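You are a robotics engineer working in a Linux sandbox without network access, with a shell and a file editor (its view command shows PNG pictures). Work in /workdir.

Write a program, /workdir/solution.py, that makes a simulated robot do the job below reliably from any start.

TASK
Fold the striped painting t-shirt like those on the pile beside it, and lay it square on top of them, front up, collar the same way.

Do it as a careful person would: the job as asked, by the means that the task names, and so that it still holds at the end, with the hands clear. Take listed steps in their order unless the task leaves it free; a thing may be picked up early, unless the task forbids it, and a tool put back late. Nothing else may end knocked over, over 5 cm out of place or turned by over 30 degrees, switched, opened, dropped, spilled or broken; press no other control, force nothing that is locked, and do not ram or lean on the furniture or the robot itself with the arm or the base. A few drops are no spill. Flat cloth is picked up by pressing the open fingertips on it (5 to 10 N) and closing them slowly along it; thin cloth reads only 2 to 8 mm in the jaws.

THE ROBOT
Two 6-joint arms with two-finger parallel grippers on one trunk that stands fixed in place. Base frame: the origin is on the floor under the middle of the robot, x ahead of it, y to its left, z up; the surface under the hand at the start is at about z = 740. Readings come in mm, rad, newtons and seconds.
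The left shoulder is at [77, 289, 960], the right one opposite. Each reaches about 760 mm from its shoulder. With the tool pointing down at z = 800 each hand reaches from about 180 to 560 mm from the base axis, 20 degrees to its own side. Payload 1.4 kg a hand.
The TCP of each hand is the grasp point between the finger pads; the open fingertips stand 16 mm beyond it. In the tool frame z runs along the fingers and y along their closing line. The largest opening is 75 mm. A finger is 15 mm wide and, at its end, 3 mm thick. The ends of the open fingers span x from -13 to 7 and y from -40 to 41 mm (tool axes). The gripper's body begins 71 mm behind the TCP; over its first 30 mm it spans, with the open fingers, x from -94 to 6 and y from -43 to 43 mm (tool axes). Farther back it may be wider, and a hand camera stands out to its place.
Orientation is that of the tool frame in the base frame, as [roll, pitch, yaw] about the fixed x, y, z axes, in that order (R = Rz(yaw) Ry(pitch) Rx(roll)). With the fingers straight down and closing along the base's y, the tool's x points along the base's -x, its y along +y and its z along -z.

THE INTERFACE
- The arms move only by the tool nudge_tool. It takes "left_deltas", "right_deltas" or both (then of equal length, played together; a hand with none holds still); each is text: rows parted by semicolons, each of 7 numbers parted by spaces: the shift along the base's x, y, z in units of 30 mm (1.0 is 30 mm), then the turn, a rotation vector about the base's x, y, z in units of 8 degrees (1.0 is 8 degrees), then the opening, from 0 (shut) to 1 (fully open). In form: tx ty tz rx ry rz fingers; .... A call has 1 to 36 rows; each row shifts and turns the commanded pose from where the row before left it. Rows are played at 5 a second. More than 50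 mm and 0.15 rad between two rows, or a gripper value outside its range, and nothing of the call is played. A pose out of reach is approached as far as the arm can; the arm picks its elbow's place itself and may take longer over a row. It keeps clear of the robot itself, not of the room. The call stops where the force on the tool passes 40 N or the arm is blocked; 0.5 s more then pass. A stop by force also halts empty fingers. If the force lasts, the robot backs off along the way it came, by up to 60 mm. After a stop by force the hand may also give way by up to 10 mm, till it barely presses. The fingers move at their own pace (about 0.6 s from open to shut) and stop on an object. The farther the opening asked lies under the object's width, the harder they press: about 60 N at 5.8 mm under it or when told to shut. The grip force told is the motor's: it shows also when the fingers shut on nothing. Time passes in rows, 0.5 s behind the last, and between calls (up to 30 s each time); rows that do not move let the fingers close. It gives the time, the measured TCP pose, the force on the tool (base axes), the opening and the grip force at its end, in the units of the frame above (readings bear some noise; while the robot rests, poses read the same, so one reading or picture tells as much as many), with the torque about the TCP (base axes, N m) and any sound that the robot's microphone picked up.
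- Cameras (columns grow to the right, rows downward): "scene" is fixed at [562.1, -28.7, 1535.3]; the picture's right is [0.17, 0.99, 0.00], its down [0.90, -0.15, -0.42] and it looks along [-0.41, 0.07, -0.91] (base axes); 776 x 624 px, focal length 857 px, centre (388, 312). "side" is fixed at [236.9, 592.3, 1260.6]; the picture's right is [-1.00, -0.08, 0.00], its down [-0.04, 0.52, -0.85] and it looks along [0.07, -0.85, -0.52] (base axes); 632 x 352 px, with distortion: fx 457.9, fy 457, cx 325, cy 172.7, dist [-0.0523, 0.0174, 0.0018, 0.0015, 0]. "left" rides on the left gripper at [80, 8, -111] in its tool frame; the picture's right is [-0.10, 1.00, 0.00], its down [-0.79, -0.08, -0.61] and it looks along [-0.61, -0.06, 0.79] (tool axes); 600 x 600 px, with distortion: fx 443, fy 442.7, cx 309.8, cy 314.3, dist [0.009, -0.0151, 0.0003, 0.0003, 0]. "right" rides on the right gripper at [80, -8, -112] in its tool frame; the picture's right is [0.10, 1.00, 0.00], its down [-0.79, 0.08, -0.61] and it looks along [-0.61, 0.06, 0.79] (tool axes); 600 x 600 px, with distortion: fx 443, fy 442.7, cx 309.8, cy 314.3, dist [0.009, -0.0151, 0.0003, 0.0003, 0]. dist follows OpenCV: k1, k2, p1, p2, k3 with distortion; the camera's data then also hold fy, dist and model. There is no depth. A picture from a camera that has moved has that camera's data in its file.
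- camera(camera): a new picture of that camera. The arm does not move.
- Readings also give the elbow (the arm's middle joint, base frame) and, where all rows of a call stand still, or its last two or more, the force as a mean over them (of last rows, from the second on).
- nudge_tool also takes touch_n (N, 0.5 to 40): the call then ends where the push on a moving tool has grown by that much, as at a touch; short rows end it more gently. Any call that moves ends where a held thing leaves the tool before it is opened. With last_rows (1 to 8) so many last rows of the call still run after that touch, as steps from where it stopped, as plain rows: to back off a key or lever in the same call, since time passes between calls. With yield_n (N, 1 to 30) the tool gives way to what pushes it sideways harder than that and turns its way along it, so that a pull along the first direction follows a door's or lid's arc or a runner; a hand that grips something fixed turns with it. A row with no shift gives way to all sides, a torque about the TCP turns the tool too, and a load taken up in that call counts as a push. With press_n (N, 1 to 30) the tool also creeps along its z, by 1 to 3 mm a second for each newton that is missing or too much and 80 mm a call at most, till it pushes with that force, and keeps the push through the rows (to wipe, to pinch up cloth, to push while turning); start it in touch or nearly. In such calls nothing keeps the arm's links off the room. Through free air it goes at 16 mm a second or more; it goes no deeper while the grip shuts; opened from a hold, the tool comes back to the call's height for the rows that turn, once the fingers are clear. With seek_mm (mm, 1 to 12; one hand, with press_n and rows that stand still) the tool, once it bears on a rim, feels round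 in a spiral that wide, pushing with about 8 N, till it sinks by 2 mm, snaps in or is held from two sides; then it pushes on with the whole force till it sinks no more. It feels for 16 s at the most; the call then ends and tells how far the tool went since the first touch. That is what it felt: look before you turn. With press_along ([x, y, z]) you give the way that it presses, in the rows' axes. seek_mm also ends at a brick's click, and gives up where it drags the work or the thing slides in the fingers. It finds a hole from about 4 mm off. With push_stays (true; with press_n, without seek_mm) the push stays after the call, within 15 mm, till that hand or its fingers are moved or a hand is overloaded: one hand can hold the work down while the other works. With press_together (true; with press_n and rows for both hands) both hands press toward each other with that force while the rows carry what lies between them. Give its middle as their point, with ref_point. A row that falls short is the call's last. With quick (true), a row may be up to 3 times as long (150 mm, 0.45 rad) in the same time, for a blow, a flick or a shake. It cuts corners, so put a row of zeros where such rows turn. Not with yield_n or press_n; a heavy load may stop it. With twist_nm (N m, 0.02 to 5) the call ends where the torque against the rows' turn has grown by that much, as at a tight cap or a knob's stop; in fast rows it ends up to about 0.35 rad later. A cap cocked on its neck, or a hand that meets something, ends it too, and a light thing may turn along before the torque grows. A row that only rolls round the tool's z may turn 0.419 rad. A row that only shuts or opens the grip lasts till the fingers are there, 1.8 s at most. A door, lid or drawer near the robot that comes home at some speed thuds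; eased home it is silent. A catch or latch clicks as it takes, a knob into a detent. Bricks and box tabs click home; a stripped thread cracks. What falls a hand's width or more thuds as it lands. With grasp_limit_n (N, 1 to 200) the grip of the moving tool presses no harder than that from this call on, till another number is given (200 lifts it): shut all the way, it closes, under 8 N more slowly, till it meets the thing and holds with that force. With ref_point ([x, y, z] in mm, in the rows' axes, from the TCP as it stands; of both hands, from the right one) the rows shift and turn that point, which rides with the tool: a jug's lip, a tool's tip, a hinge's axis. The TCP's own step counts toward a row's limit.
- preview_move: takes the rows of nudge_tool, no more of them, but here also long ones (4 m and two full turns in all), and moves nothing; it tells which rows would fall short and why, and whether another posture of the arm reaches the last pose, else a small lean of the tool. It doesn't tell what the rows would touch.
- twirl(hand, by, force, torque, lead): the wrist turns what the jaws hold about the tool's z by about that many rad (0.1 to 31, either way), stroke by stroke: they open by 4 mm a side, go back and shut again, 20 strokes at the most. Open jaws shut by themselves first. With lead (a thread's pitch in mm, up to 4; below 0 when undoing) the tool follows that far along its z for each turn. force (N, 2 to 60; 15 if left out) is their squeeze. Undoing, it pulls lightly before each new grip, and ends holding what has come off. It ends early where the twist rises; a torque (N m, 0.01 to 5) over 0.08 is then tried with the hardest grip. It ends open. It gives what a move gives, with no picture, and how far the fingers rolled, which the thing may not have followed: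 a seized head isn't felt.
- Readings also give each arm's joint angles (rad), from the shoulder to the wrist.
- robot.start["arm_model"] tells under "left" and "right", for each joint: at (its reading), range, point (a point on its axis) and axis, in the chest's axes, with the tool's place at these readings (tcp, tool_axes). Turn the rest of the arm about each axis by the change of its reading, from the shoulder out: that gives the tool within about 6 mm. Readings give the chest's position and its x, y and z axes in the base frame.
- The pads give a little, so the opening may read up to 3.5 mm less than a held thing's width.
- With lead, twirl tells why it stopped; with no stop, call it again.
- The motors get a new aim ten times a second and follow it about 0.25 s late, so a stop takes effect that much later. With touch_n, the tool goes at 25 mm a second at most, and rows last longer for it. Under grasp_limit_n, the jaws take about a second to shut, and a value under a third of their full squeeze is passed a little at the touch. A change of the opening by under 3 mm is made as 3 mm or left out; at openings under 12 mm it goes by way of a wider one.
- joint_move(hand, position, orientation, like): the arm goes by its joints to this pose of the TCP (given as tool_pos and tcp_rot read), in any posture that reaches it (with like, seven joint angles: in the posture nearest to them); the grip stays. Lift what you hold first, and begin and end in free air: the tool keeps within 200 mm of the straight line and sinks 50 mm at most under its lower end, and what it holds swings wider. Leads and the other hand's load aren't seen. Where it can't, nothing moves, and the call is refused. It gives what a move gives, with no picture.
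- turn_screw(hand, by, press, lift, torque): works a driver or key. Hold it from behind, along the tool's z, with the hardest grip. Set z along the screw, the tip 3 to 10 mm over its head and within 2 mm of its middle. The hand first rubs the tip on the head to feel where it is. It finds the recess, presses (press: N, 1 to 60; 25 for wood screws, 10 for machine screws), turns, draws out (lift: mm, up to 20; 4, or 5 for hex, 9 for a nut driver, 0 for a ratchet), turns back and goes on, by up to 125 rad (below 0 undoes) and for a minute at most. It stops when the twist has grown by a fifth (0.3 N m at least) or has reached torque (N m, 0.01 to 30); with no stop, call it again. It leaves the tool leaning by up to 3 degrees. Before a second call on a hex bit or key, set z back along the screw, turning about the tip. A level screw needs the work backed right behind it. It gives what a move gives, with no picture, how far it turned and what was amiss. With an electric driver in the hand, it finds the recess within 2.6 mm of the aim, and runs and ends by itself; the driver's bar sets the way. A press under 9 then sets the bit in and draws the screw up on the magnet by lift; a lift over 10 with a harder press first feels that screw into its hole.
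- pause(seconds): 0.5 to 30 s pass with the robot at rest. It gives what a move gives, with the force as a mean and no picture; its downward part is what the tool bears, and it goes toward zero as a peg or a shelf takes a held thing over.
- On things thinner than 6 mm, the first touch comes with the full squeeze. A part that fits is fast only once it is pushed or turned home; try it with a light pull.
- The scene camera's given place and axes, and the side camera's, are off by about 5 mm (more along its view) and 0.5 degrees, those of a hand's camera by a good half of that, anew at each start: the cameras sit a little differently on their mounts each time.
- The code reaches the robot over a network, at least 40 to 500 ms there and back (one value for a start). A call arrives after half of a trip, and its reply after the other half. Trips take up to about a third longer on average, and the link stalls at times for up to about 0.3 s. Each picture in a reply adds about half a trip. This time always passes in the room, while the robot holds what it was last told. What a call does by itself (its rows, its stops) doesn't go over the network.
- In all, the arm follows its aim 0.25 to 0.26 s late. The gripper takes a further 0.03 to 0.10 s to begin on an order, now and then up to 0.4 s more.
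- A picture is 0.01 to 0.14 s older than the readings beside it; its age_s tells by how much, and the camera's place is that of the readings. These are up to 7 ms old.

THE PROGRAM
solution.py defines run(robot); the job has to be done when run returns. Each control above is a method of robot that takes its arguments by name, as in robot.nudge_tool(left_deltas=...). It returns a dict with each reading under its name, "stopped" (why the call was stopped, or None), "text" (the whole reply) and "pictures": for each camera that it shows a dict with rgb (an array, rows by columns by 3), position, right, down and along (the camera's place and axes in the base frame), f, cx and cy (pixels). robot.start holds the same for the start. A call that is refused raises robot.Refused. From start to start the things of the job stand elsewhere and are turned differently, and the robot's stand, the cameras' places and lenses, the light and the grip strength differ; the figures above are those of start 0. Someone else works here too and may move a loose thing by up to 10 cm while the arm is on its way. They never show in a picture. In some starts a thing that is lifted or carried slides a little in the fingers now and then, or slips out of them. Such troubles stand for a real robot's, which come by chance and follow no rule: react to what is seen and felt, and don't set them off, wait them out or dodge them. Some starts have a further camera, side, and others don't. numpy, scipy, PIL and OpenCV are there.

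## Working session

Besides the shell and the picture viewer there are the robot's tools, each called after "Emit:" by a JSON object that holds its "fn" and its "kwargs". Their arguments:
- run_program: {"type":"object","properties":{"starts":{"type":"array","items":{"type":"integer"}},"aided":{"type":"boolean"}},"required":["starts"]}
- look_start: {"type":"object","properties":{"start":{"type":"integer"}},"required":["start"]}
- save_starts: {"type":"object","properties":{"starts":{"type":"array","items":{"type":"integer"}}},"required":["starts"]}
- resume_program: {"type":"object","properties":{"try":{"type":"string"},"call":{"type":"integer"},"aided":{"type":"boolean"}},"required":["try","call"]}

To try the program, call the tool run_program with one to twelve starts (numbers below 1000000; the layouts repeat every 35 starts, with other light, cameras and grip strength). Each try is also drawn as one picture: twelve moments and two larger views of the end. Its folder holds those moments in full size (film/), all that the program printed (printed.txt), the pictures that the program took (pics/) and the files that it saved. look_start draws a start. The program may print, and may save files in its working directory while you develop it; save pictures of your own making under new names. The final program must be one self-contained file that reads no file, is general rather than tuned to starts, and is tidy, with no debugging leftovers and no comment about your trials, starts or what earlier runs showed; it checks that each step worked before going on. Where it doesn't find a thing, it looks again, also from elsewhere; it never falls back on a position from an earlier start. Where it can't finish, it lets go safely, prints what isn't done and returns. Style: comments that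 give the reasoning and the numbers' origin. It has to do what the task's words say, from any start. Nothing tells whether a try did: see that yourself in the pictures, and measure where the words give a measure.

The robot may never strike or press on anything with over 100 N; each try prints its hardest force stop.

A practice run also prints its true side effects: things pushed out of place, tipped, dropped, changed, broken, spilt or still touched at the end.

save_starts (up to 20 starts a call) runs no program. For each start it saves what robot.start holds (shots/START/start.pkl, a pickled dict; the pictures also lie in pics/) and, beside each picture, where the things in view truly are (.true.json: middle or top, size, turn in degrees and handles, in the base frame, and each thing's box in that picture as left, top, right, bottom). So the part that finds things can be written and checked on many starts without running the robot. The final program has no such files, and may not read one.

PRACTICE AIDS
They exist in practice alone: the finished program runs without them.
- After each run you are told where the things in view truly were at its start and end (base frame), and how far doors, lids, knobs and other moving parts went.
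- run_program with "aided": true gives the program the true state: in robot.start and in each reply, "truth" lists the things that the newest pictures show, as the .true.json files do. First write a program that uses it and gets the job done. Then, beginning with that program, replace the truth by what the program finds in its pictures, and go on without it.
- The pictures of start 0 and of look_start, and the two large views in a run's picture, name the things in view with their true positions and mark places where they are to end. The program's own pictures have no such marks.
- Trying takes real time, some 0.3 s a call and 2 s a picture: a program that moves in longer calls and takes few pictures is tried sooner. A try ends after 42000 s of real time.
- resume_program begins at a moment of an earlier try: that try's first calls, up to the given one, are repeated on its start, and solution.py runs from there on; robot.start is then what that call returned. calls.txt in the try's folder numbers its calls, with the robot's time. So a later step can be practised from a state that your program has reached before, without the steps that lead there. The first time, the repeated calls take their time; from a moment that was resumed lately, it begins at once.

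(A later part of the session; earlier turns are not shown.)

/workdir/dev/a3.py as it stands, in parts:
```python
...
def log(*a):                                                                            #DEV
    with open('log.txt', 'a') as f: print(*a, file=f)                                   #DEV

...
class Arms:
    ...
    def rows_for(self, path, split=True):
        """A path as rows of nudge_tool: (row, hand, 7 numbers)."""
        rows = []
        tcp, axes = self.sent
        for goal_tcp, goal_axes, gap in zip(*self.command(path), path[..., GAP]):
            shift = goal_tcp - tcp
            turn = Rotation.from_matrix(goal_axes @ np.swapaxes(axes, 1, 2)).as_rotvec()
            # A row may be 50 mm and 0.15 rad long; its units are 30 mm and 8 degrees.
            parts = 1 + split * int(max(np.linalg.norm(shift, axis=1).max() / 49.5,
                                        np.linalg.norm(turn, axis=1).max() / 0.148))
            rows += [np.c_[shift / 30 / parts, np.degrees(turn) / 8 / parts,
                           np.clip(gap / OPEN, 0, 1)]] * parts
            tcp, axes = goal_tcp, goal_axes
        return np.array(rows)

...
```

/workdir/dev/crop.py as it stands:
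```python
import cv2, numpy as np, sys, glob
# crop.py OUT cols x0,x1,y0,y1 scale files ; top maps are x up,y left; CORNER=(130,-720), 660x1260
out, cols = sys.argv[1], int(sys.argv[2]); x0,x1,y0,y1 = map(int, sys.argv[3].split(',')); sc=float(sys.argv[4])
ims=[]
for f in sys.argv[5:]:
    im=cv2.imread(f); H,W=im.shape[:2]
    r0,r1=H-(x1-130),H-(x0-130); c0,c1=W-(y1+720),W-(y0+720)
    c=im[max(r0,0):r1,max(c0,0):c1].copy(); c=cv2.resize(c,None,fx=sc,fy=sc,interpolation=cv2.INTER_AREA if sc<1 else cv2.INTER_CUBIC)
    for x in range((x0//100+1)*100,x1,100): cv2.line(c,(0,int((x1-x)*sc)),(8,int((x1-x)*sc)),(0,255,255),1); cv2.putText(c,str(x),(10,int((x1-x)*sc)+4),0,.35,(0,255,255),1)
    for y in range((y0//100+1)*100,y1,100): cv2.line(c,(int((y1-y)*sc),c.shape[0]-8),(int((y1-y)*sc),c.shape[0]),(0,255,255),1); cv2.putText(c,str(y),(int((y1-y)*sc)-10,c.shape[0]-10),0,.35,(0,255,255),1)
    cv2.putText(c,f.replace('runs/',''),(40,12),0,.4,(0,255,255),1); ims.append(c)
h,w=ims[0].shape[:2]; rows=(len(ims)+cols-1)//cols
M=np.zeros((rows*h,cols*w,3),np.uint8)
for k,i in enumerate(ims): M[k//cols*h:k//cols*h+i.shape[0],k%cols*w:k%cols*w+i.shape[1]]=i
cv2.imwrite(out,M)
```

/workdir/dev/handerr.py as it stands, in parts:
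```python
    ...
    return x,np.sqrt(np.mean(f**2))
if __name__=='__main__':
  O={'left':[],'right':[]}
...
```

Emit:
{"fn": "run_program", "kwargs": {"starts": [1,2,7,8,13,22,18,19,10,9,25,14], "aided": true}}

```text
start 1: the program ran to its end; ended at 141 s after 107 calls; force stops 0; side effects: tee pile was pushed out of place; painting tee is still touched; picture: runs/013_start1/film.png
truly, at the start (base frame, mm): striped t-shirt middle [411.0, -8.0, 742.0], its own corners (two of the hem, then the upper outer ends) [[177.0, 155.0, 742.0], [183.0, -178.0, 742.0], [530.0, -258.0, 743.0], [521.0, 247.0, 743.0]], the middle of its top edge [614.0, -4.0, 742.0], 100% lying open; folded striped t-shirt middle [330.0, -425.0, 771.0], turned -89.0 degrees; folded striped t-shirt middle [340.0, -421.0, 750.0], turned -91.0 degrees
truly, at the end (base frame, mm): striped t-shirt middle [475.0, -94.0, 905.0], its own corners (two of the hem, then the upper outer ends) [[499.0, -77.0, 942.0], [465.0, -17.0, 949.0], [502.0, -124.0, 921.0], [437.0, -64.0, 914.0]], the middle of its top edge [484.0, -32.0, 940.0], 13% lying open; folded striped t-shirt middle [336.0, -261.0, 771.0], turned -88.0 degrees; folded striped t-shirt middle [346.0, -262.0, 750.0], turned -89.0 degrees

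start 2: the program ran to its end; ended at 134 s after 112 calls; force stops 0; side effects: tee pile was pushed out of place; painting tee is still touched; picture: runs/013_start2/film.png
truly, at the start (base frame, mm): striped t-shirt middle [430.0, 9.0, 742.0], its own corners (two of the hem, then the upper outer ends) [[232.0, 215.0, 742.0], [172.0, -113.0, 742.0], [497.0, -260.0, 743.0], [588.0, 237.0, 743.0]], the middle of its top edge [630.0, -27.0, 742.0], 100% lying open; folded striped t-shirt middle [330.0, -475.0, 771.0], turned -89.0 degrees; folded striped t-shirt middle [340.0, -471.0, 750.0], turned -91.0 degrees
truly, at the end (base frame, mm): striped t-shirt middle [490.0, 34.0, 756.0], its own corners (two of the hem, then the upper outer ends) [[526.0, -32.0, 745.0], [469.0, -43.0, 752.0], [495.0, 29.0, 746.0], [468.0, 18.0, 763.0]], the middle of its top edge [478.0, -62.0, 762.0], 24% lying open; folded striped t-shirt middle [330.0, -203.0, 771.0], turned -87.0 degrees; folded striped t-shirt middle [342.0, -204.0, 750.0], turned -88.0 degrees

start 7: the program ran to its end; ended at 115 s after 108 calls; force stops 0; side effects: tee pile was pushed out of place; painting tee is still touched; picture: runs/013_start7/film.png
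truly, at the start (base frame, mm): striped t-shirt middle [446.0, 98.0, 742.0], its own corners (two of the hem, then the upper outer ends) [[186.0, 215.0, 742.0], [252.0, -111.0, 742.0], [609.0, -126.0, 743.0], [508.0, 368.0, 743.0]], the middle of its top edge [645.0, 139.0, 742.0], 100% lying open; folded striped t-shirt middle [330.0, -375.0, 771.0], turned -89.0 degrees; folded striped t-shirt middle [340.0, -371.0, 750.0], turned -91.0 degrees
truly, at the end (base frame, mm): striped t-shirt middle [503.0, -87.0, 843.0], its own corners (two of the hem, then the upper outer ends) [[523.0, -71.0, 894.0], [399.0, -90.0, 954.0], [507.0, -110.0, 801.0], [482.0, -42.0, 810.0]], the middle of its top edge [480.0, -55.0, 869.0], 15% lying open; folded striped t-shirt middle [328.0, -267.0, 771.0], turned -88.0 degrees; folded striped t-shirt middle [340.0, -268.0, 750.0], turned -89.0 degrees

start 8: the program ran to its end; ended at 148 s after 105 calls; force stops 0; side effects: tee pile was pushed out of place; painting tee is still touched; picture: runs/013_start8/film.png
truly, at the start (base frame, mm): striped t-shirt middle [457.0, 64.0, 742.0], its own corners (two of the hem, then the upper outer ends) [[220.0, 223.0, 742.0], [232.0, -110.0, 742.0], [581.0, -184.0, 743.0], [563.0, 320.0, 743.0]], the middle of its top edge [660.0, 71.0, 742.0], 100% lying open; folded striped t-shirt middle [330.0, -425.0, 771.0], turned -89.0 degrees; folded striped t-shirt middle [340.0, -421.0, 750.0], turned -91.0 degrees
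truly, at the end (base frame, mm): striped t-shirt middle [497.0, 21.0, 755.0], its own corners (two of the hem, then the upper outer ends) [[525.0, 1.0, 746.0], [452.0, -53.0, 750.0], [429.0, 7.0, 753.0], [479.0, -6.0, 746.0]], the middle of its top edge [488.0, -86.0, 755.0], 26% lying open; folded striped t-shirt middle [344.0, -205.0, 750.0], turned -89.0 degrees; folded striped t-shirt middle [333.0, -204.0, 771.0], turned -88.0 degrees

start 13: the program ran to its end; ended at 200 s after 127 calls; force stops 0; side effects: none; picture: runs/013_start13/film.png
truly, at the start (base frame, mm): striped t-shirt middle [474.0, 17.0, 742.0], its own corners (two of the hem, then the upper outer ends) [[211.0, 128.0, 742.0], [285.0, -197.0, 742.0], [642.0, -204.0, 743.0], [530.0, 288.0, 743.0]], the middle of its top edge [672.0, 62.0, 742.0], 100% lying open; folded striped t-shirt middle [330.0, -425.0, 771.0], turned -89.0 degrees; folded striped t-shirt middle [340.0, -421.0, 750.0], turned -91.0 degrees
truly, at the end (base frame, mm): striped t-shirt middle [345.0, -408.0, 798.0], its own corners (two of the hem, then the upper outer ends) [[378.0, -357.0, 829.0], [403.0, -449.0, 793.0], [329.0, -382.0, 799.0], [350.0, -435.0, 793.0]], the middle of its top edge [375.0, -401.0, 821.0], 25% lying open; folded striped t-shirt middle [332.0, -403.0, 771.0], turned -92.0 degrees; folded striped t-shirt middle [340.0, -408.0, 750.0], turned -93.0 degrees

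start 22: the program ran to its end; ended at 136 s after 102 calls; force stops 1, the hardest at 40 N; side effects: tee pile was pushed out of place; painting tee is still touched; picture: runs/013_start22/film.png
truly, at the start (base frame, mm): striped t-shirt middle [418.0, 41.0, 742.0], its own corners (two of the hem, then the upper outer ends) [[203.0, 229.0, 742.0], [172.0, -103.0, 742.0], [509.0, -221.0, 743.0], [556.0, 282.0, 743.0]], the middle of its top edge [620.0, 22.0, 742.0], 100% lying open; folded striped t-shirt middle [330.0, -425.0, 771.0], turned -89.0 degrees; folded striped t-shirt middle [340.0, -421.0, 750.0], turned -91.0 degrees
truly, at the end (base frame, mm): striped t-shirt middle [509.0, 20.0, 754.0], its own corners (two of the hem, then the upper outer ends) [[555.0, -38.0, 753.0], [494.0, -57.0, 749.0], [485.0, -4.0, 749.0], [484.0, 20.0, 776.0]], the middle of its top edge [532.0, -77.0, 742.0], 26% lying open; folded striped t-shirt middle [343.0, -240.0, 750.0], turned -89.0 degrees; folded striped t-shirt middle [332.0, -239.0, 771.0], turned -87.0 degrees

start 18: the program ran to its end; ended at 198 s after 138 calls; force stops 0; side effects: none; picture: runs/013_start18/film.png
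truly, at the start (base frame, mm): striped t-shirt middle [493.0, -70.0, 742.0], its own corners (two of the hem, then the upper outer ends) [[330.0, 164.0, 742.0], [219.0, -150.0, 742.0], [517.0, -346.0, 743.0], [685.0, 130.0, 743.0]], the middle of its top edge [684.0, -137.0, 742.0], 100% lying open; folded striped t-shirt middle [380.0, -525.0, 771.0], turned -89.0 degrees; folded striped t-shirt middle [390.0, -521.0, 750.0], turned -91.0 degrees
truly, at the end (base frame, mm): striped t-shirt middle [384.0, -486.0, 795.0], its own corners (two of the hem, then the upper outer ends) [[447.0, -402.0, 748.0], [365.0, -424.0, 744.0], [480.0, -574.0, 783.0], [345.0, -495.0, 815.0]], the middle of its top edge [435.0, -494.0, 811.0], 26% lying open; folded striped t-shirt middle [382.0, -516.0, 771.0], turned -86.0 degrees; folded striped t-shirt middle [393.0, -514.0, 750.0], turned -88.0 degrees

start 19: the program ran to its end; ended at 152 s after 135 calls; force stops 0; side effects: none; picture: runs/013_start19/film.png
truly, at the start (base frame, mm): striped t-shirt middle [485.0, -28.0, 742.0], its own corners (two of the hem, then the upper outer ends) [[293.0, 182.0, 742.0], [224.0, -143.0, 742.0], [545.0, -299.0, 743.0], [649.0, 195.0, 743.0]], the middle of its top edge [684.0, -70.0, 742.0], 100% lying open; folded striped t-shirt middle [380.0, -475.0, 771.0], turned -89.0 degrees; folded striped t-shirt middle [390.0, -471.0, 750.0], turned -91.0 degrees
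truly, at the end (base frame, mm): striped t-shirt middle [375.0, -433.0, 797.0], its own corners (two of the hem, then the upper outer ends) [[433.0, -412.0, 788.0], [381.0, -399.0, 783.0], [344.0, -554.0, 793.0], [355.0, -442.0, 797.0]], the middle of its top edge [490.0, -443.0, 783.0], 30% lying open; folded striped t-shirt middle [384.0, -466.0, 771.0], turned -87.0 degrees; folded striped t-shirt middle [392.0, -462.0, 750.0], turned -93.0 degrees

start 10: the program ran to its end; ended at 155 s after 131 calls; force stops 0; side effects: none; picture: runs/013_start10/film.png
truly, at the start (base frame, mm): striped t-shirt middle [509.0, -4.0, 742.0], its own corners (two of the hem, then the upper outer ends) [[289.0, 177.0, 742.0], [267.0, -155.0, 742.0], [606.0, -264.0, 743.0], [641.0, 240.0, 743.0]], the middle of its top edge [712.0, -18.0, 742.0], 100% lying open; folded striped t-shirt middle [380.0, -475.0, 771.0], turned -89.0 degrees; folded striped t-shirt middle [390.0, -471.0, 750.0], turned -91.0 degrees
truly, at the end (base frame, mm): striped t-shirt middle [367.0, -417.0, 787.0], its own corners (two of the hem, then the upper outer ends) [[478.0, -427.0, 789.0], [461.0, -467.0, 802.0], [388.0, -359.0, 790.0], [288.0, -406.0, 790.0]], the middle of its top edge [335.0, -303.0, 742.0], 32% lying open; folded striped t-shirt middle [386.0, -463.0, 771.0], turned -88.0 degrees; folded striped t-shirt middle [396.0, -463.0, 750.0], turned -89.0 degrees

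start 9: the program ran to its end; ended at 146 s after 99 calls; force stops 1, the hardest at 40 N; side effects: tee pile was pushed out of place; painting tee is still touched; picture: runs/013_start9/film.png
truly, at the start (base frame, mm): striped t-shirt middle [528.0, 93.0, 742.0], its own corners (two of the hem, then the upper outer ends) [[302.0, 267.0, 742.0], [291.0, -66.0, 742.0], [635.0, -163.0, 743.0], [651.0, 342.0, 743.0]], the middle of its top edge [731.0, 87.0, 742.0], 100% lying open; folded striped t-shirt middle [430.0, -325.0, 771.0], turned -89.0 degrees; folded striped t-shirt middle [440.0, -320.0, 750.0], turned -91.0 degrees
truly, at the end (base frame, mm): striped t-shirt middle [515.0, 58.0, 753.0], its own corners (two of the hem, then the upper outer ends) [[533.0, -23.0, 747.0], [486.0, -30.0, 750.0], [510.0, 46.0, 758.0], [483.0, 63.0, 759.0]], the middle of its top edge [507.0, -59.0, 744.0], 28% lying open; folded striped t-shirt middle [429.0, -195.0, 771.0], turned -87.0 degrees; folded striped t-shirt middle [441.0, -197.0, 750.0], turned -89.0 degrees

start 25: the program ran to its end; ended at 153 s after 116 calls; force stops 0; side effects: tee pile was pushed out of place; painting tee is still touched; picture: runs/013_start25/film.png
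truly, at the start (base frame, mm): striped t-shirt middle [444.0, 118.0, 742.0], its own corners (two of the hem, then the upper outer ends) [[250.0, 326.0, 742.0], [184.0, 0.0, 742.0], [507.0, -152.0, 743.0], [606.0, 343.0, 743.0]], the middle of its top edge [643.0, 78.0, 742.0], 100% lying open; folded striped t-shirt middle [330.0, -375.0, 771.0], turned -89.0 degrees; folded striped t-shirt middle [340.0, -371.0, 750.0], turned -91.0 degrees
truly, at the end (base frame, mm): striped t-shirt middle [518.0, -83.0, 851.0], its own corners (two of the hem, then the upper outer ends) [[488.0, -84.0, 904.0], [451.0, -120.0, 958.0], [521.0, -103.0, 809.0], [506.0, -45.0, 859.0]], the middle of its top edge [505.0, -45.0, 916.0], 15% lying open; folded striped t-shirt middle [331.0, -259.0, 771.0], turned -88.0 degrees; folded striped t-shirt middle [341.0, -261.0, 750.0], turned -89.0 degrees

start 14: the program ran to its end; ended at 181 s after 136 calls; force stops 0; side effects: none; picture: runs/013_start14/film.png
truly, at the start (base frame, mm): striped t-shirt middle [487.0, 74.0, 742.0], its own corners (two of the hem, then the upper outer ends) [[284.0, 275.0, 742.0], [232.0, -54.0, 742.0], [561.0, -193.0, 743.0], [638.0, 305.0, 741.0]], the middle of its top edge [687.0, 42.0, 742.0], 100% lying open; folded striped t-shirt middle [380.0, -375.0, 771.0], turned -89.0 degrees; folded striped t-shirt middle [390.0, -371.0, 750.0], turned -91.0 degrees
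truly, at the end (base frame, mm): striped t-shirt middle [382.0, -324.0, 796.0], its own corners (two of the hem, then the upper outer ends) [[424.0, -331.0, 788.0], [290.0, -269.0, 761.0], [365.0, -372.0, 792.0], [417.0, -363.0, 783.0]], the middle of its top edge [483.0, -373.0, 783.0], 26% lying open; folded striped t-shirt middle [386.0, -367.0, 771.0], turned -86.0 degrees; folded striped t-shirt middle [396.0, -360.0, 750.0], turned -88.0 degrees
```

```bash
cd /workdir; for s in 1 2 7 8 13 22 18 19 10 9 25 14; do echo == $s; grep -E "VARIANT|FAILED|SHAPE|RETRY|PREVIEW|RESULT|S4 len|span" runs/013_start$s/log.txt | cut -c1-230; done
```

```text
== 1
VARIANT A (44, 8) (44, 10, 0) (50, 10, 0, 772) (60, 8, 10, 35, (-45, 45), (50, 45))
    SHAPE R1 angle -0.7 ends [-165.8  273.3] corners [ 313.2 -162.1  577.5 -165.1] [287.6 213.7 575.6 250.8] widths [264.2 260.3 258.1 336.3 274. ]
    SHAPE S3 angle -1.3 ends [-164.2  279.7] corners [ 386.3 -161.   570.8 -163.5] [388.8 261.3 569.4 256.6] widths [184.5 182.1 180.2 180.5 180.3]
    S4 length 444 held 31 reach 258 other end at [481.8 110. ] land [480.5  51.1]
    SHAPE S4 angle 1.5 ends [-133.2   98.6] corners [ 376.  -120.4  578.4 -126.9] [386.9  65.4 579.3  75.2] widths [194.5 202.4 192.6 192.6 192.2]
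    corners [577.3  85.5 384.9  80.5] span,L,back,aside [127.4 171.   60.8   3.4] plow [ True  True]
   PREVIEW 0 left hand would fall short: row 13 (row 13: the arm would meet the other arm; short by 20.0 mm and 0.314 rad; no clear posture reaches the last pose from here)
   PREVIEW 10 left hand would fall short: row 13, 15 (row 13: the arm would meet the other arm; short by 13.0 mm and 0.122 rad; no clear posture reaches the last pose from here)
   PREVIEW 22 left hand would fall short: row 13, 15, 16 (row 13: the arm would meet the other arm; short by 20.0 mm and 0.541 rad; no clear posture reaches the last pose from here)
FAILED a move was stopped: stopped in row 17 (left hand): the arm was blocked (arm near the other arm); the commanded pose is now the measured one
== 2
VARIANT B (44, 8) (44, 10, 0) (50, 10, 0, 772) (60, 8, 10, 0, (-45, 45), (35, 90))
   PREVIEW 0 left hand would fall short: row 15 (row 15: the arm would meet the other arm; short by 16.0 mm and 0.035 rad; another posture of the arm reaches the last pose)
   PREVIEW 10 left hand would fall short: row 15 (row 15: the arm would meet the other arm; short by 9.0 mm and 0.017 rad; another posture of the arm reaches the last pose)
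   PREVIEW 0 left hand would fall short: row 2 (row 2: the arm would meet the other arm; short by 8.0 mm and 0.052 rad; another posture of the arm reaches the last pose)
    SHAPE R1 angle -0.8 ends [-192.5  246.1] corners [ 317.8 -191.3  580.1 -189.9] [289.5 178.4 579.6 228.1] widths [264.1 262.3 262.1 346.  264. ]
    SHAPE S3 angle -0.8 ends [-195.4  245.2] corners [ 389.8 -192.5  574.1 -194.3] [401.6 241.8 571.7 227.7] widths [182.3 180.  174.1 172.2 168. ]
    S4 length 441 held 39 reach 257 other end at [487.2 -53.9] land [487.4 -43.2]
    SHAPE S4 angle -6.4 ends [-10.6 192.6] corners [386.   -6.9 581.9   3.1] [382.8 183.9 584.  188.6] widths [181.6 195.9 201.9 202.7 200.5]
    RETRY [1]
    corners [578.  -67.  383.3 -45.1] span,L,back,aside [159.2 176.2  27.1   0.7] plow [False False]
   PREVIEW 0 left hand would fall short: row 13 (row 13: the arm would meet the other arm; short by 38.0 mm and 0.541 rad; no clear posture reaches the last pose from here)
   PREVIEW 10 left hand would fall short: row 13 (row 13: the arm would meet the other arm; short by 37.0 mm and 0.681 rad; no clear posture reaches the last pose from here)
   PREVIEW 22 left hand would fall short: row 14 (row 14: the arm would meet the other arm; short by 33.0 mm and 0.663 rad; no clear posture reaches the last pose from here)
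FAILED a move was stopped: stopped in row 4 (right hand): the held thing left the tool; the commanded pose is now the measured one
== 7
VARIANT A (50, 8) (36, 10, 25) (50, 10, 25, 772) (50, 8, 10, 30, (-40, 30), (50, 55))
   PREVIEW 0 right hand would fall short: row 18 (row 18: the arm would meet the robot's body; short by 9.0 mm and 0.035 rad; no clear posture reaches the last pose from here; it does with the tool turned by [0.087, 0.244, 0.035] 
   PREVIEW 10 right hand would fall short: row 18 (row 18: the arm would meet the robot's body; short by 9.0 mm and 0.052 rad; no clear posture reaches the last pose from here; it does with the tool turned by [0.087, 0.244, 0.035]
    SHAPE R1 angle -3.3 ends [-164.   283.5] corners [ 342.  -163.8  577.  -145.7] [312.1 225.6 576.6 267. ] widths [224.8 237.7 241.7 320.2 248.5]
    SHAPE S3 angle -4.2 ends [-154.9  291. ] corners [ 395.1 -154.9  571.8 -142. ] [398.2 279.1 571.5 273.1] widths [169.4 176.8 171.9 172.3 170.6]
    S4 length 446 held 35 reach 254 other end at [492.4  94.9] land [487.8  31.6]
    SHAPE S4 angle -1.3 ends [-126.5  101.7] corners [ 379.6 -111.3  591.5 -121.3] [399.3  87.3 593.5  62.8] widths [198.1 211.9 207.8 201.8 192. ]
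    corners [595.   61.8 400.9  66.2] span,L,back,aside [151.9 171.3  56.9   2.3] plow [ True  True]
   PREVIEW 0 left hand would fall short: row 12 (row 12: the arm would meet the other arm; short by 20.0 mm and 0.419 rad; no clear posture reaches the last pose from here)
   PREVIEW 10 left hand would fall short: row 12, 13 (row 12: the arm would meet the other arm; short by 4.0 mm and 0.087 rad; no clear posture reaches the last pose from here)
   PREVIEW 22 right hand would fall short: row 13 (row 13: the arm would meet the other arm; short by 17.0 mm and 0.925 rad; another posture of the arm reaches the last pose)
FAILED a move was stopped: stopped in row 23 (left hand): the arm was blocked (arm near the other arm); the commanded pose is now the measured one
== 8
VARIANT B (50, 8) (36, 10, 25) (50, 10, 25, 772) (50, 8, 10, 25, (-45, 45), (20, 70))
    RETRY [1]
    SHAPE R1 angle 1.9 ends [-219.   211.7] corners [ 334.5 -218.   575.4 -211. ] [312.9 154.9 575.8 203.3] widths [236.9 243.7 242.8 269.8 250.6]
    SHAPE S3 angle 1.5 ends [-218.6  217. ] corners [ 390.  -218.6  572.4 -210.7] [395.9 201.3 572.3 207.7] widths [176.3 186.1 186.6 184.3 174.1]
    S4 length 436 held 41 reach 248 other end at [487.  -55.9] land [486.7 -43.1]
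    SHAPE S4 angle -6.3 ends [-15.8 188.9] corners [384.8 -12.  581.4   3.5] [382.7 182.8 582.6 180.8] widths [179.6 196.6 199.7 201.9 199.4]
FAILED a move was stopped: stopped in row 10 (left hand): the held thing left the tool; the commanded pose is now the measured one
== 13
VARIANT A (44, 10) (44, 10, 0) (44, 10, 0, 782) (60, 8, 10, 35, (-45, 45), (50, 45))
    SHAPE R1 angle -1.5 ends [-159.2  286.2] corners [ 324.4 -159.1  579.1 -147.1] [304.3 228.7 578.5 261.1] widths [252.6 254.6 254.7 344.1 260.1]
    SHAPE S3 angle -1.9 ends [-158.2  289.8] corners [ 385.2 -156.7  570.  -151.4] [386.3 279.9 568.9 260.9] widths [182.7 182.8 184.  184.  182.2]
    S4 length 448 held 29 reach 265 other end at [482.4 116.5] land [480.4  59.7]
    SHAPE S4 angle 0.2 ends [-119.8  118.2] corners [ 385.8 -111.4  585.8  -98. ] [386.2  98.6 586.2  94. ] widths [196.1 201.9 198.1 198.  196. ]
    corners [585.9  98.4 385.8  97.6] span,L,back,aside [135.  183.5  54.4   3.2] plow [ True  True]
    RESULT done [  7.5 -25. ] [10.1  6.6]
    RESULT back [ 9.1 -4.1] [ 7.9 28.5]
== 22
VARIANT B (44, 10) (44, 10, 0) (44, 10, 0, 782) (60, 8, 10, 0, (-45, 45), (35, 90))
    SHAPE R1 angle -1.1 ends [-187.6  254.4] corners [ 322.3 -187.5  574.8 -179.2] [286.5 194.  574.5 236.9] widths [252.5 252.4 254.3 332.4 270. ]
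    SHAPE S3 angle -0.6 ends [-193.8  250.5] corners [ 391.3 -193.7  571.6 -188.1] [386.1 234.3 572.1 231.9] widths [180.2 180.2 184.2 184.2 182. ]
    S4 length 444 held 41 reach 257 other end at [479.7 -50.3] land [479.8 -36.9]
    SHAPE S4 angle -5.8 ends [-52.  191.9] corners [382.1 -16.2 578.7 -30. ] [375.6 182.2 578.6 189.3] widths [171.5 197.2 199.6 204.2 201.2]
    RETRY [1]
FAILED a move was stopped: stopped in row 9 (right hand): the force on the tool passed its limit at 40 N (the readings are from after the stop); the commanded pose is now the measured one
== 18
VARIANT A (44, 8) (36, 10, 25) (50, 10, 0, 772) (50, 8, 10, 30, (-40, 30), (50, 55))
   PREVIEW 0 left hand would fall short: row 12, 13, 14 (row 12: the arm would meet the other arm; short by 6.0 mm and 0.017 rad; another posture of the arm reaches the last pose)
   PREVIEW 0 left hand would fall short: row 2 (row 2: the arm would meet the other arm; short by 10.0 mm and 0.07 rad; another posture of the arm reaches the last pose)
   PREVIEW 10 left hand would fall short: row 2 (row 2: the arm would meet the other arm; short by 8.0 mm and 0.07 rad; another posture of the arm reaches the last pose)
    SHAPE R1 angle 4.2 ends [-197.9  192.3] corners [ 317.  -194.9  572.2 -195.3] [237.4 137.8 562.3 146.8] widths [255.5 256.1 260.1 314.2 310.9]
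    SHAPE S3 angle 3.1 ends [-196.   203.1] corners [ 390.7 -194.6  570.  -192.7] [386.6 176.4 558.1 160.7] widths [179.2 179.3 185.5 191.5 166. ]
    S4 length 399 held 31 reach 199 other end at [478.6  56.7] land [481.9  -2.6]
   PREVIEW 0 right hand would fall short: row 8 (row 8: the arm would meet the other arm; short by 3.0 mm and 0.0 rad; no clear posture reaches the last pose from here)
   PREVIEW 10 right hand would fall short: row 8 (row 8: the arm would meet the other arm; short by 11.0 mm and 0.0 rad; no clear posture reaches the last pose from here)
    SHAPE S4 angle 14.6 ends [-263.4  -19.7] corners [ 343.8 -226.9  549.1 -248.5] [383.8 -46.8 541.4 -31.1] widths [177.5 205.3 201.5 178.  155.7]
    corners [533.7  99.  381.2  59.2] span,L,back,aside [115.5 194.3  49.4   3.3] plow [ True  True]
    RESULT done [ 5.8 -3.2] [23.2 46.9]
    RESULT back [9.  7.8] [27.1 53.2]
== 19
VARIANT B (44, 8) (36, 10, 25) (50, 10, 0, 772) (50, 8, 10, 25, (-45, 45), (20, 70))
   PREVIEW 0 left hand would fall short: row 2 (row 2: the arm would meet the other arm; short by 20.0 mm and 0.157 rad; another posture of the arm reaches the last pose)
   PREVIEW 10 left hand would fall short: row 2 (row 2: the arm would meet the other arm; short by 3.0 mm and 0.017 rad; another posture of the arm reaches the last pose)
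    SHAPE R1 angle 2.2 ends [-216.3  218.3] corners [ 319.9 -212.9  572.9 -215. ] [281.7 156.9 565.9 199.5] widths [253.  257.  261.  341.7 266.2]
    SHAPE S3 angle 1.3 ends [-214.2  228.5] corners [ 390.5 -213.   569.  -212.3] [399.6 206.9 559.7 214.2] widths [178.4 178.5 178.5 182.1 152.1]
    S4 length 443 held 46 reach 250 other end at [482.2 -53.3] land [481.8 -35.1]
    SHAPE S4 angle -6.7 ends [ -5.1 206.3] corners [388.9   9.9 580.8  20.2] [384.1 186.6 584.1 199.8] widths [185.5 191.9 200.2 200.6 198.1]
    corners [578.6 -53.2 388.  -30.7] span,L,back,aside [162.2 176.4  35.   -1. ] plow [False False]
    RESULT done [-1.2 -6.8] [ 8.7 45.7]
    RESULT back [0.7 4.4] [13.  46.8]
== 10
VARIANT A (50, 8) (44, 10, 0) (50, 10, 25, 772) (60, 8, 10, 35, (-45, 45), (50, 45))
   PREVIEW 0 right hand would fall short: row 1, 2 (row 1: the arm would meet the other arm; short by 12.0 mm and 0.017 rad; another posture of the arm reaches the last pose)
    SHAPE R1 angle 1.7 ends [-184.1  255.2] corners [ 322.2 -180.1  586.4 -181. ] [307.6 198.5 581.9 239.5] widths [262.4 262.2 260.8 336.1 258.3]
    SHAPE S3 angle 0.8 ends [-182.1  262.4] corners [ 398.2 -180.   580.2 -182.1] [404.9 249.9 576.8 246. ] widths [176.2 180.3 182.3 180.2 170. ]
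    S4 length 444 held 30 reach 259 other end at [488.3 110.2] land [489.2  52.2]
    SHAPE S4 angle 5.4 ends [-166.7   58.6] corners [ 391.6 -159.1  589.6 -166.4] [399.8  55.  590.8  48.2] widths [196.  198.1 192.5 186.9 191.7]
    corners [583.4 106.9 393.2  89. ] span,L,back,aside [126.  185.8  39.6   4. ] plow [ True  True]
    RESULT done [-15.4  -2.6] [11.2 71.4]
    RESULT back [-6.8 20.3] [13.5 83.4]
== 9
VARIANT B (50, 8) (44, 10, 0) (50, 10, 25, 772) (60, 8, 10, 0, (-45, 45), (35, 90))
    SHAPE R1 angle 1.6 ends [-188.9  249.4] corners [ 356.7 -188.3  609.  -184.1] [335.  188.5 605.3 234.2] widths [252.7 254.1 256.6 346.1 254.1]
    SHAPE S3 angle 1.4 ends [-190.8  251.2] corners [ 422.9 -190.6  603.3 -188. ] [430.4 241.4 596.7 238.3] widths [178.5 178.6 180.6 178.2 164.1]
    S4 length 442 held 40 reach 257 other end at [515.7 -29.3] land [515.4 -17.8]
    SHAPE S4 angle -10.0 ends [ 26.3 252.6] corners [405.2  47.9 597.7  45. ] [397.7 239.5 595.5 250.5] widths [170.7 192.5 195.3 196.6 199.3]
FAILED a move was stopped: stopped in row 5 (right hand): the force on the tool passed its limit at 40 N (the readings are from after the stop); the commanded pose is now the measured one
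== 25
VARIANT A (44, 10) (36, 10, 25) (44, 10, 0, 782) (50, 8, 10, 30, (-40, 30), (50, 55))
    SHAPE R1 angle 0.2 ends [-173.3  260.3] corners [ 371.7 -153.3  581.7 -127.8] [316.6 200.9 580.7 242.2] widths [178.  233.9 246.  318.  252.1]
    SHAPE S3 angle -0.5 ends [-164.9  268.2] corners [ 390.8 -162.8  580.8 -123.5] [404.4 261.4 578.3 250.5] widths [174.  186.2 174.2 174.2 172.1]
    S4 length 433 held 46 reach 223 other end at [487.1  97.6] land [486.5  23.2]
    SHAPE S4 angle -0.0 ends [-121.7   98.3] corners [ 384.  -119.8  588.  -109.7] [408.   70.3 588.   82.3] widths [202. 204. 208. 208. 170.]
    RETRY [1]
    RETRY [1]
    corners [588.   75.9 408.   76.1] span,L,back,aside [137.8 167.8  52.2  11.3] plow [ True  True]
   PREVIEW 0 left hand would fall short: row 13, 23 (row 13: the arm would meet the other arm; short by 22.0 mm and 0.489 rad; no clear posture reaches the last pose from here)
   PREVIEW 10 left hand would fall short: row 13, 14, 23 (row 13: the arm would meet the other arm; short by 27.0 mm and 0.681 rad; no clear posture reaches the last pose from here; it does with the tool turned by [-0.279, -0.279,
   PREVIEW 22 left hand would fall short: row 23, 24 (row 23: the arm would meet the other arm; short by 13.0 mm and 0.332 rad; no clear posture reaches the last pose from here; it does with the tool turned by [-0.14, -0.489, -0.0
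FAILED a move was stopped: out of reach
== 14
VARIANT B (44, 10) (36, 10, 25) (44, 10, 0, 782) (50, 8, 10, 25, (-45, 45), (20, 70))
   PREVIEW 0 right hand would fall short: row 17, 18 (row 17: the arm would meet the other arm; short by 17.0 mm and 0.07 rad; another posture of the arm reaches the last pose)
    RETRY [1]
   PREVIEW 0 right hand would fall short: row 3, 4, 5 (row 3: the arm would meet the other arm; short by 10.0 mm and 0.035 rad; another posture of the arm reaches the last pose)
    SHAPE R1 angle 0.6 ends [-220.2  234.1] corners [ 358.3 -220.2  582.2 -194.4] [329.9 172.1 579.9 203.7] widths [220.  228.1 242.  334.2 222. ]
    SHAPE S3 angle 0.6 ends [-216.2  236.8] corners [ 396.4 -216.1  578.4 -195.6] [409.7 221.8 573.7 204.5] widths [182.1 176.2 172.2 174.2 158. ]
    S4 length 453 held 48 reach 262 other end at [493.4 -64.4] land [493.2 -44.7]
    SHAPE S4 angle -0.1 ends [-73.1 134.9] corners [392.  -57.3 588.  -49. ] [389.9 128.7 587.9 131. ] widths [178. 196. 196. 198. 200.]
    corners [587.9 -54.2 391.9 -53.8] span,L,back,aside [166.3 173.2  34.8   3.1] plow [False False]
    RESULT done [ 5.8 -0.5] [-6.  54.2]
    RESULT back [10.7 11.3] [12.  46.8]
```

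```bash
cd /workdir; python3 dev/crop.py /tmp/a.png 4 190,650,-240,320 .8 runs/013_start{1,2,7,8,13,22,18,19,10,9,25,14}/top*_R1.png
```

```text
(no output)
```

View /tmp/a.png

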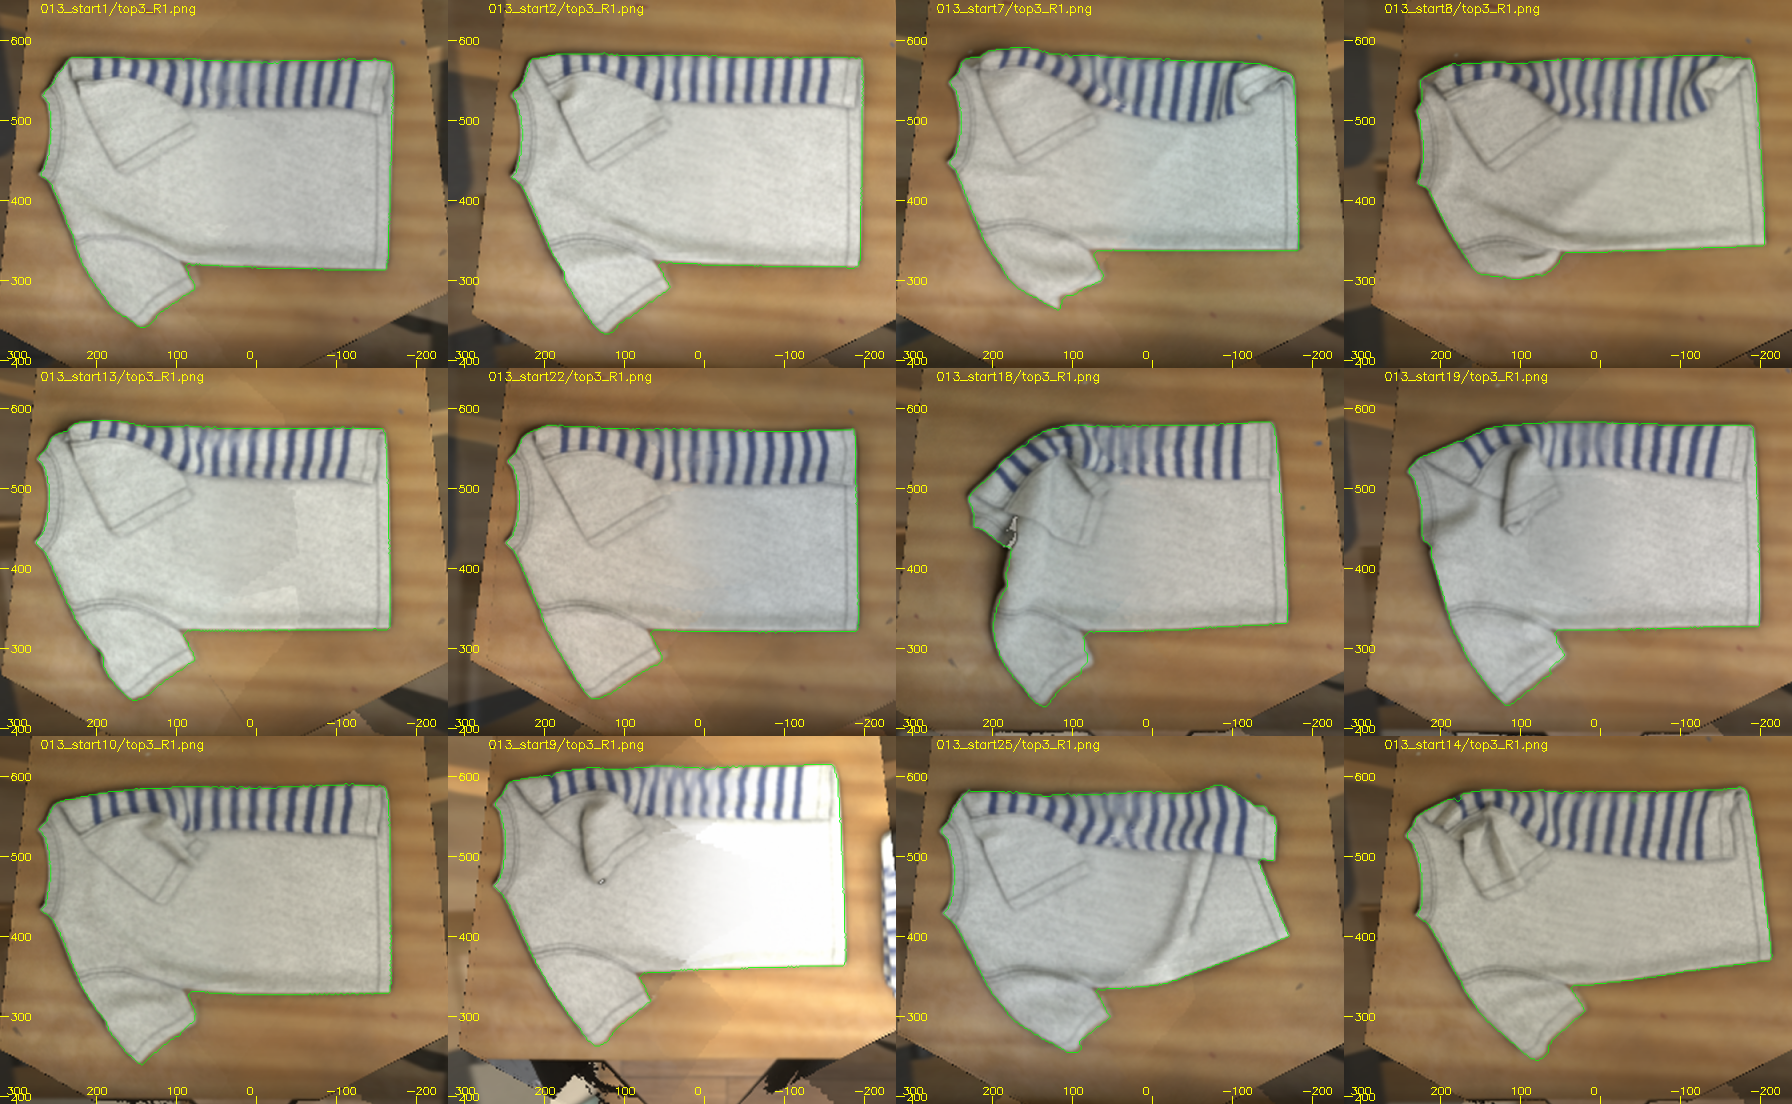

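```bash
cd /workdir; for s in 1 2 13 19 14; do echo $s $(grep -oE "^\[[a-zA-Z0-9 ]+\] rows [0-9]+ t=[0-9.]+ real [0-9]+" runs/013_start$s/log.txt | awk '{s+=$NF; if ($NF>100) printf "%s:%s ",$1,$NF} END {print "sum",s}'); done; ls -la --time-style=full-iso runs/013_start13/*.png runs/013_start13/solution.py | cut -c30-; python3 dev/crop.py /tmp/a.png 4 320,650,-240,320 .8 runs/013_start{1,2,7,8,13,22,18,19,10,9,25,14}/top*_S3.png;  python3 dev/crop.py /tmp/b.png 4 320,650,-240,320 .8 runs/013_start{1,2,7,8,13,22,18,19,10,9,25,14}/top*_S4.png; python3 -c "
import cv2,numpy as np
cv2.imwrite('/tmp/a.png',np.vstack([cv2.imread('/tmp/a.png'),cv2.imread('/tmp/b.png')]))"
```

```text
1 [pinch]:265 [R1]:366 [pinch]:118 [S3]:179 [release]:112 [pinch]:121 [slide]:103 [S4]:122 [pinch]:206 [hang]:222 sum 2222
2 [pinch]:142 [R1]:394 [pinch]:118 [S3]:190 [pinch]:106 [slide]:109 [S4]:120 [pinch]:475 [pinch]:508 sum 2698
13 [pinch]:217 [R1]:381 [S3]:155 [slide]:102 [S4]:117 [pinch]:308 [hang]:232 [laypile]:103 sum 2594
19 [pinch]:192 [R1]:362 [S3]:151 [pinch]:115 [slide]:127 [S4]:163 [pinch]:507 [hang]:333 [laypile]:150 [push]:118 sum 2929
14 [pinch]:152 [pinch]:275 [R1]:393 [R1]:116 [S3]:155 [pinch]:110 [slide]:126 [S4]:117 [pinch]:453 [hang]:201 [push]:101 sum 3027
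639 1970-01-01 00:00:00.000000000 +0000 runs/013_start13/film.png
024 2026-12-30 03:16:36.306797503 +0000 runs/013_start13/solution.py
797 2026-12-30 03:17:50.493618289 +0000 runs/013_start13/top1_pile.png
446 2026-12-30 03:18:10.421619130 +0000 runs/013_start13/top2_flat.png
673 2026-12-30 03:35:02.045661798 +0000 runs/013_start13/top3_R1.png
137 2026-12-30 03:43:19.345682774 +0000 runs/013_start13/top4_S3.png
348 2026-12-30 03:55:46.833714301 +0000 runs/013_start13/top5_S4.png
037 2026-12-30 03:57:27.229718536 +0000 runs/013_start13/top6_pile2.png
389 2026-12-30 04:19:48.673775116 +0000 runs/013_start13/top7_done.png
711 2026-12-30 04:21:38.893779765 +0000 runs/013_start13/top8_back.png
```

View /tmp/a.png

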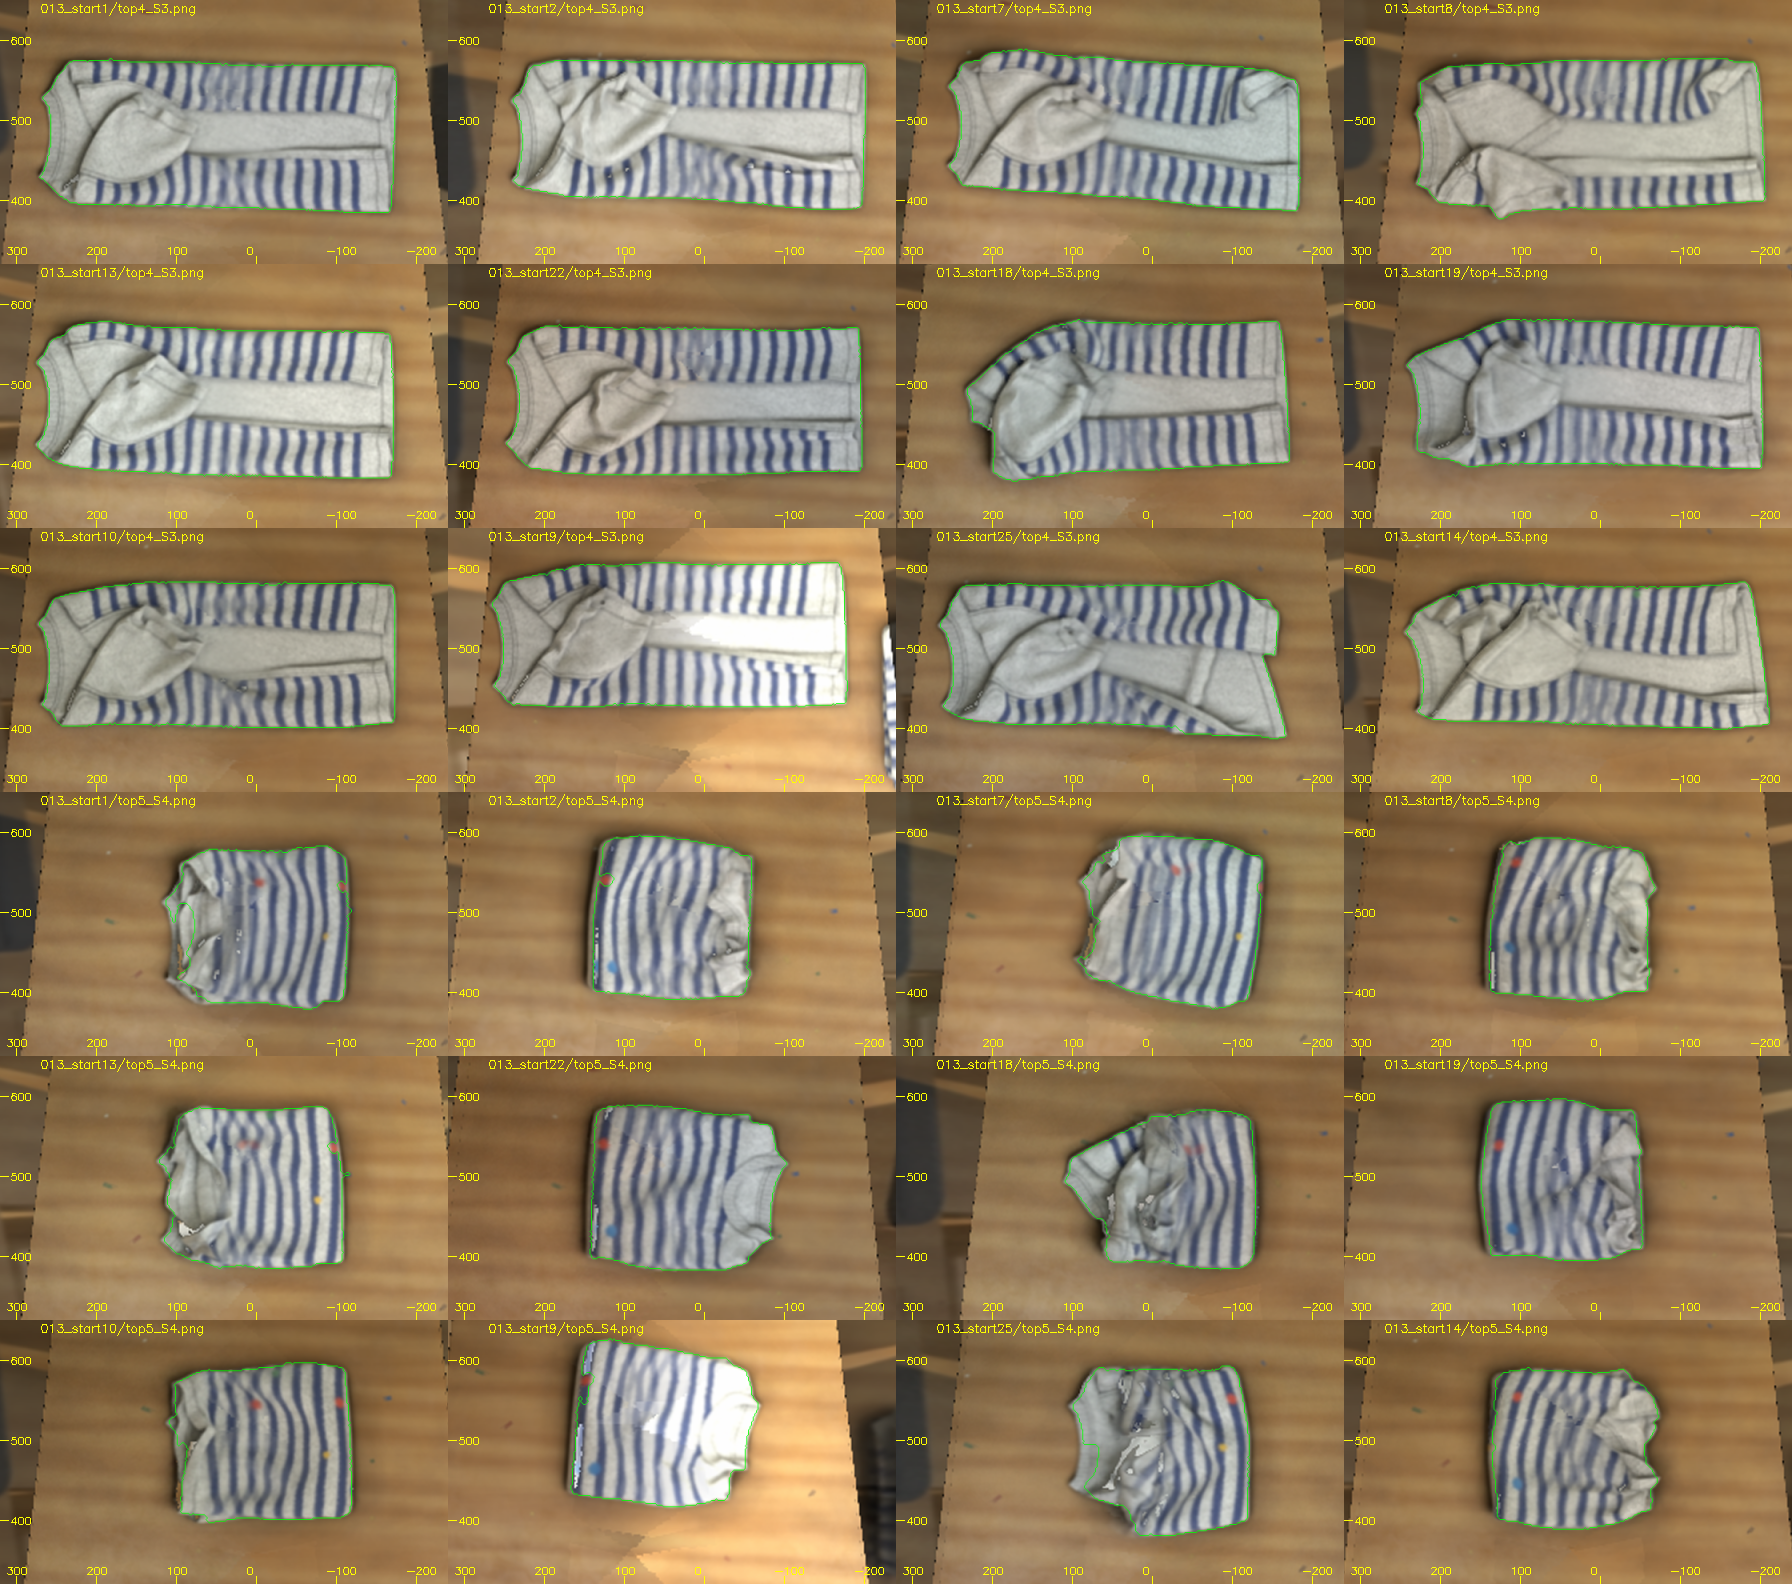

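```bash
cd /workdir; python3 dev/crop.py /tmp/a.png 5 190,560,-420,-40 .9 runs/013_start{13,18,19,10,14}/top*_done.png; cat > dev/picat.py <<'E'
"""picat.py RUNDIR : list of pictures by the tag of the move before them"""
import sys,re,glob,os
def pics(d):
    calls=[l.split() for l in open(d+'/calls.txt')]; moves=[(float(m.group(2)),m.group(1)) for m in re.finditer(r'^\[(.*?)\] rows \d+ t=([\d.]+)',open(d+'/log.txt').read(),re.M)]
    files=sorted(f for f in glob.glob(d+'/pics/*.png') if not os.path.basename(f).startswith('000')); out=[]; k=-1; tag=''; seen={}
    names={int(os.path.basename(f)[:3]):f for f in files}
    for c in calls:
        if c[3]=='nudge_tool':
            k+=1; t=moves[k][1] if k<len(moves) else '?'
            if t!=tag: seen[t]=seen.get(t,0)+1
            tag=t
        if int(c[0]) in names: out.append((tag+str(seen.get(tag,0)),names[int(c[0])]))
    return out
if __name__=='__main__':
    if len(sys.argv)==2: print(' '.join('%s:%s'%(t,os.path.basename(f)[:-4]) for t,f in pics(sys.argv[1])))
    else:
        for d in sys.argv[2:]:
            P=pics(d)
            for w in sys.argv[1].split(','):
                tag,cam=w.split(':'); m=[f for t,f in P if t==tag.replace('_',' ') and cam in os.path.basename(f)]
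                print(m[-1] if m else '/workdir/dev/blank.png')
E
python3 -c "
import cv2,numpy as np; cv2.imwrite('dev/blank.png',np.zeros((60,100,3),np.uint8))"; python3 dev/picat.py runs/013_start13; head -3 runs/013_start13/calls.txt
```

```text
look1:002_left look1:003_right cal1:006_left cal1:007_right cal1:009_left aside1:010_right hover1:015_right hover1:017_right pinch1:020_left pinch1:021_right R11:025_left R11:026_right look2:031_scene look2:032_left look2:033_right hover2:037_left hover2:038_right pinch2:040_left pinch2:041_right pinch2:042_scene S31:043_side S31:045_left S31:046_right look3:049_left look3:050_right look3:053_scene look3:054_left look3:055_right pinch3:059_left pinch3:060_right pinch3:062_left slide1:063_right slide1:064_scene slide1:065_side slide1:067_left slide1:068_right S41:071_left S41:072_right look4:076_scene look4:077_side look4:078_left look4:079_right look4:083_scene aside2:084_left push1:085_right hover4:091_left hover4:092_right pinch4:094_left pinch4:095_right pinch4:096_scene pinch4:097_side laypile1:104_right aside3:107_left see pile3:108_right see pile3:112_left see pile3:113_right sideview1:117_scene up1:118_side see pile4:121_scene see pile4:122_left see pile4:123_right
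1 3.3 s nudge_tool
2 3.9 s camera
3 4.5 s camera
```

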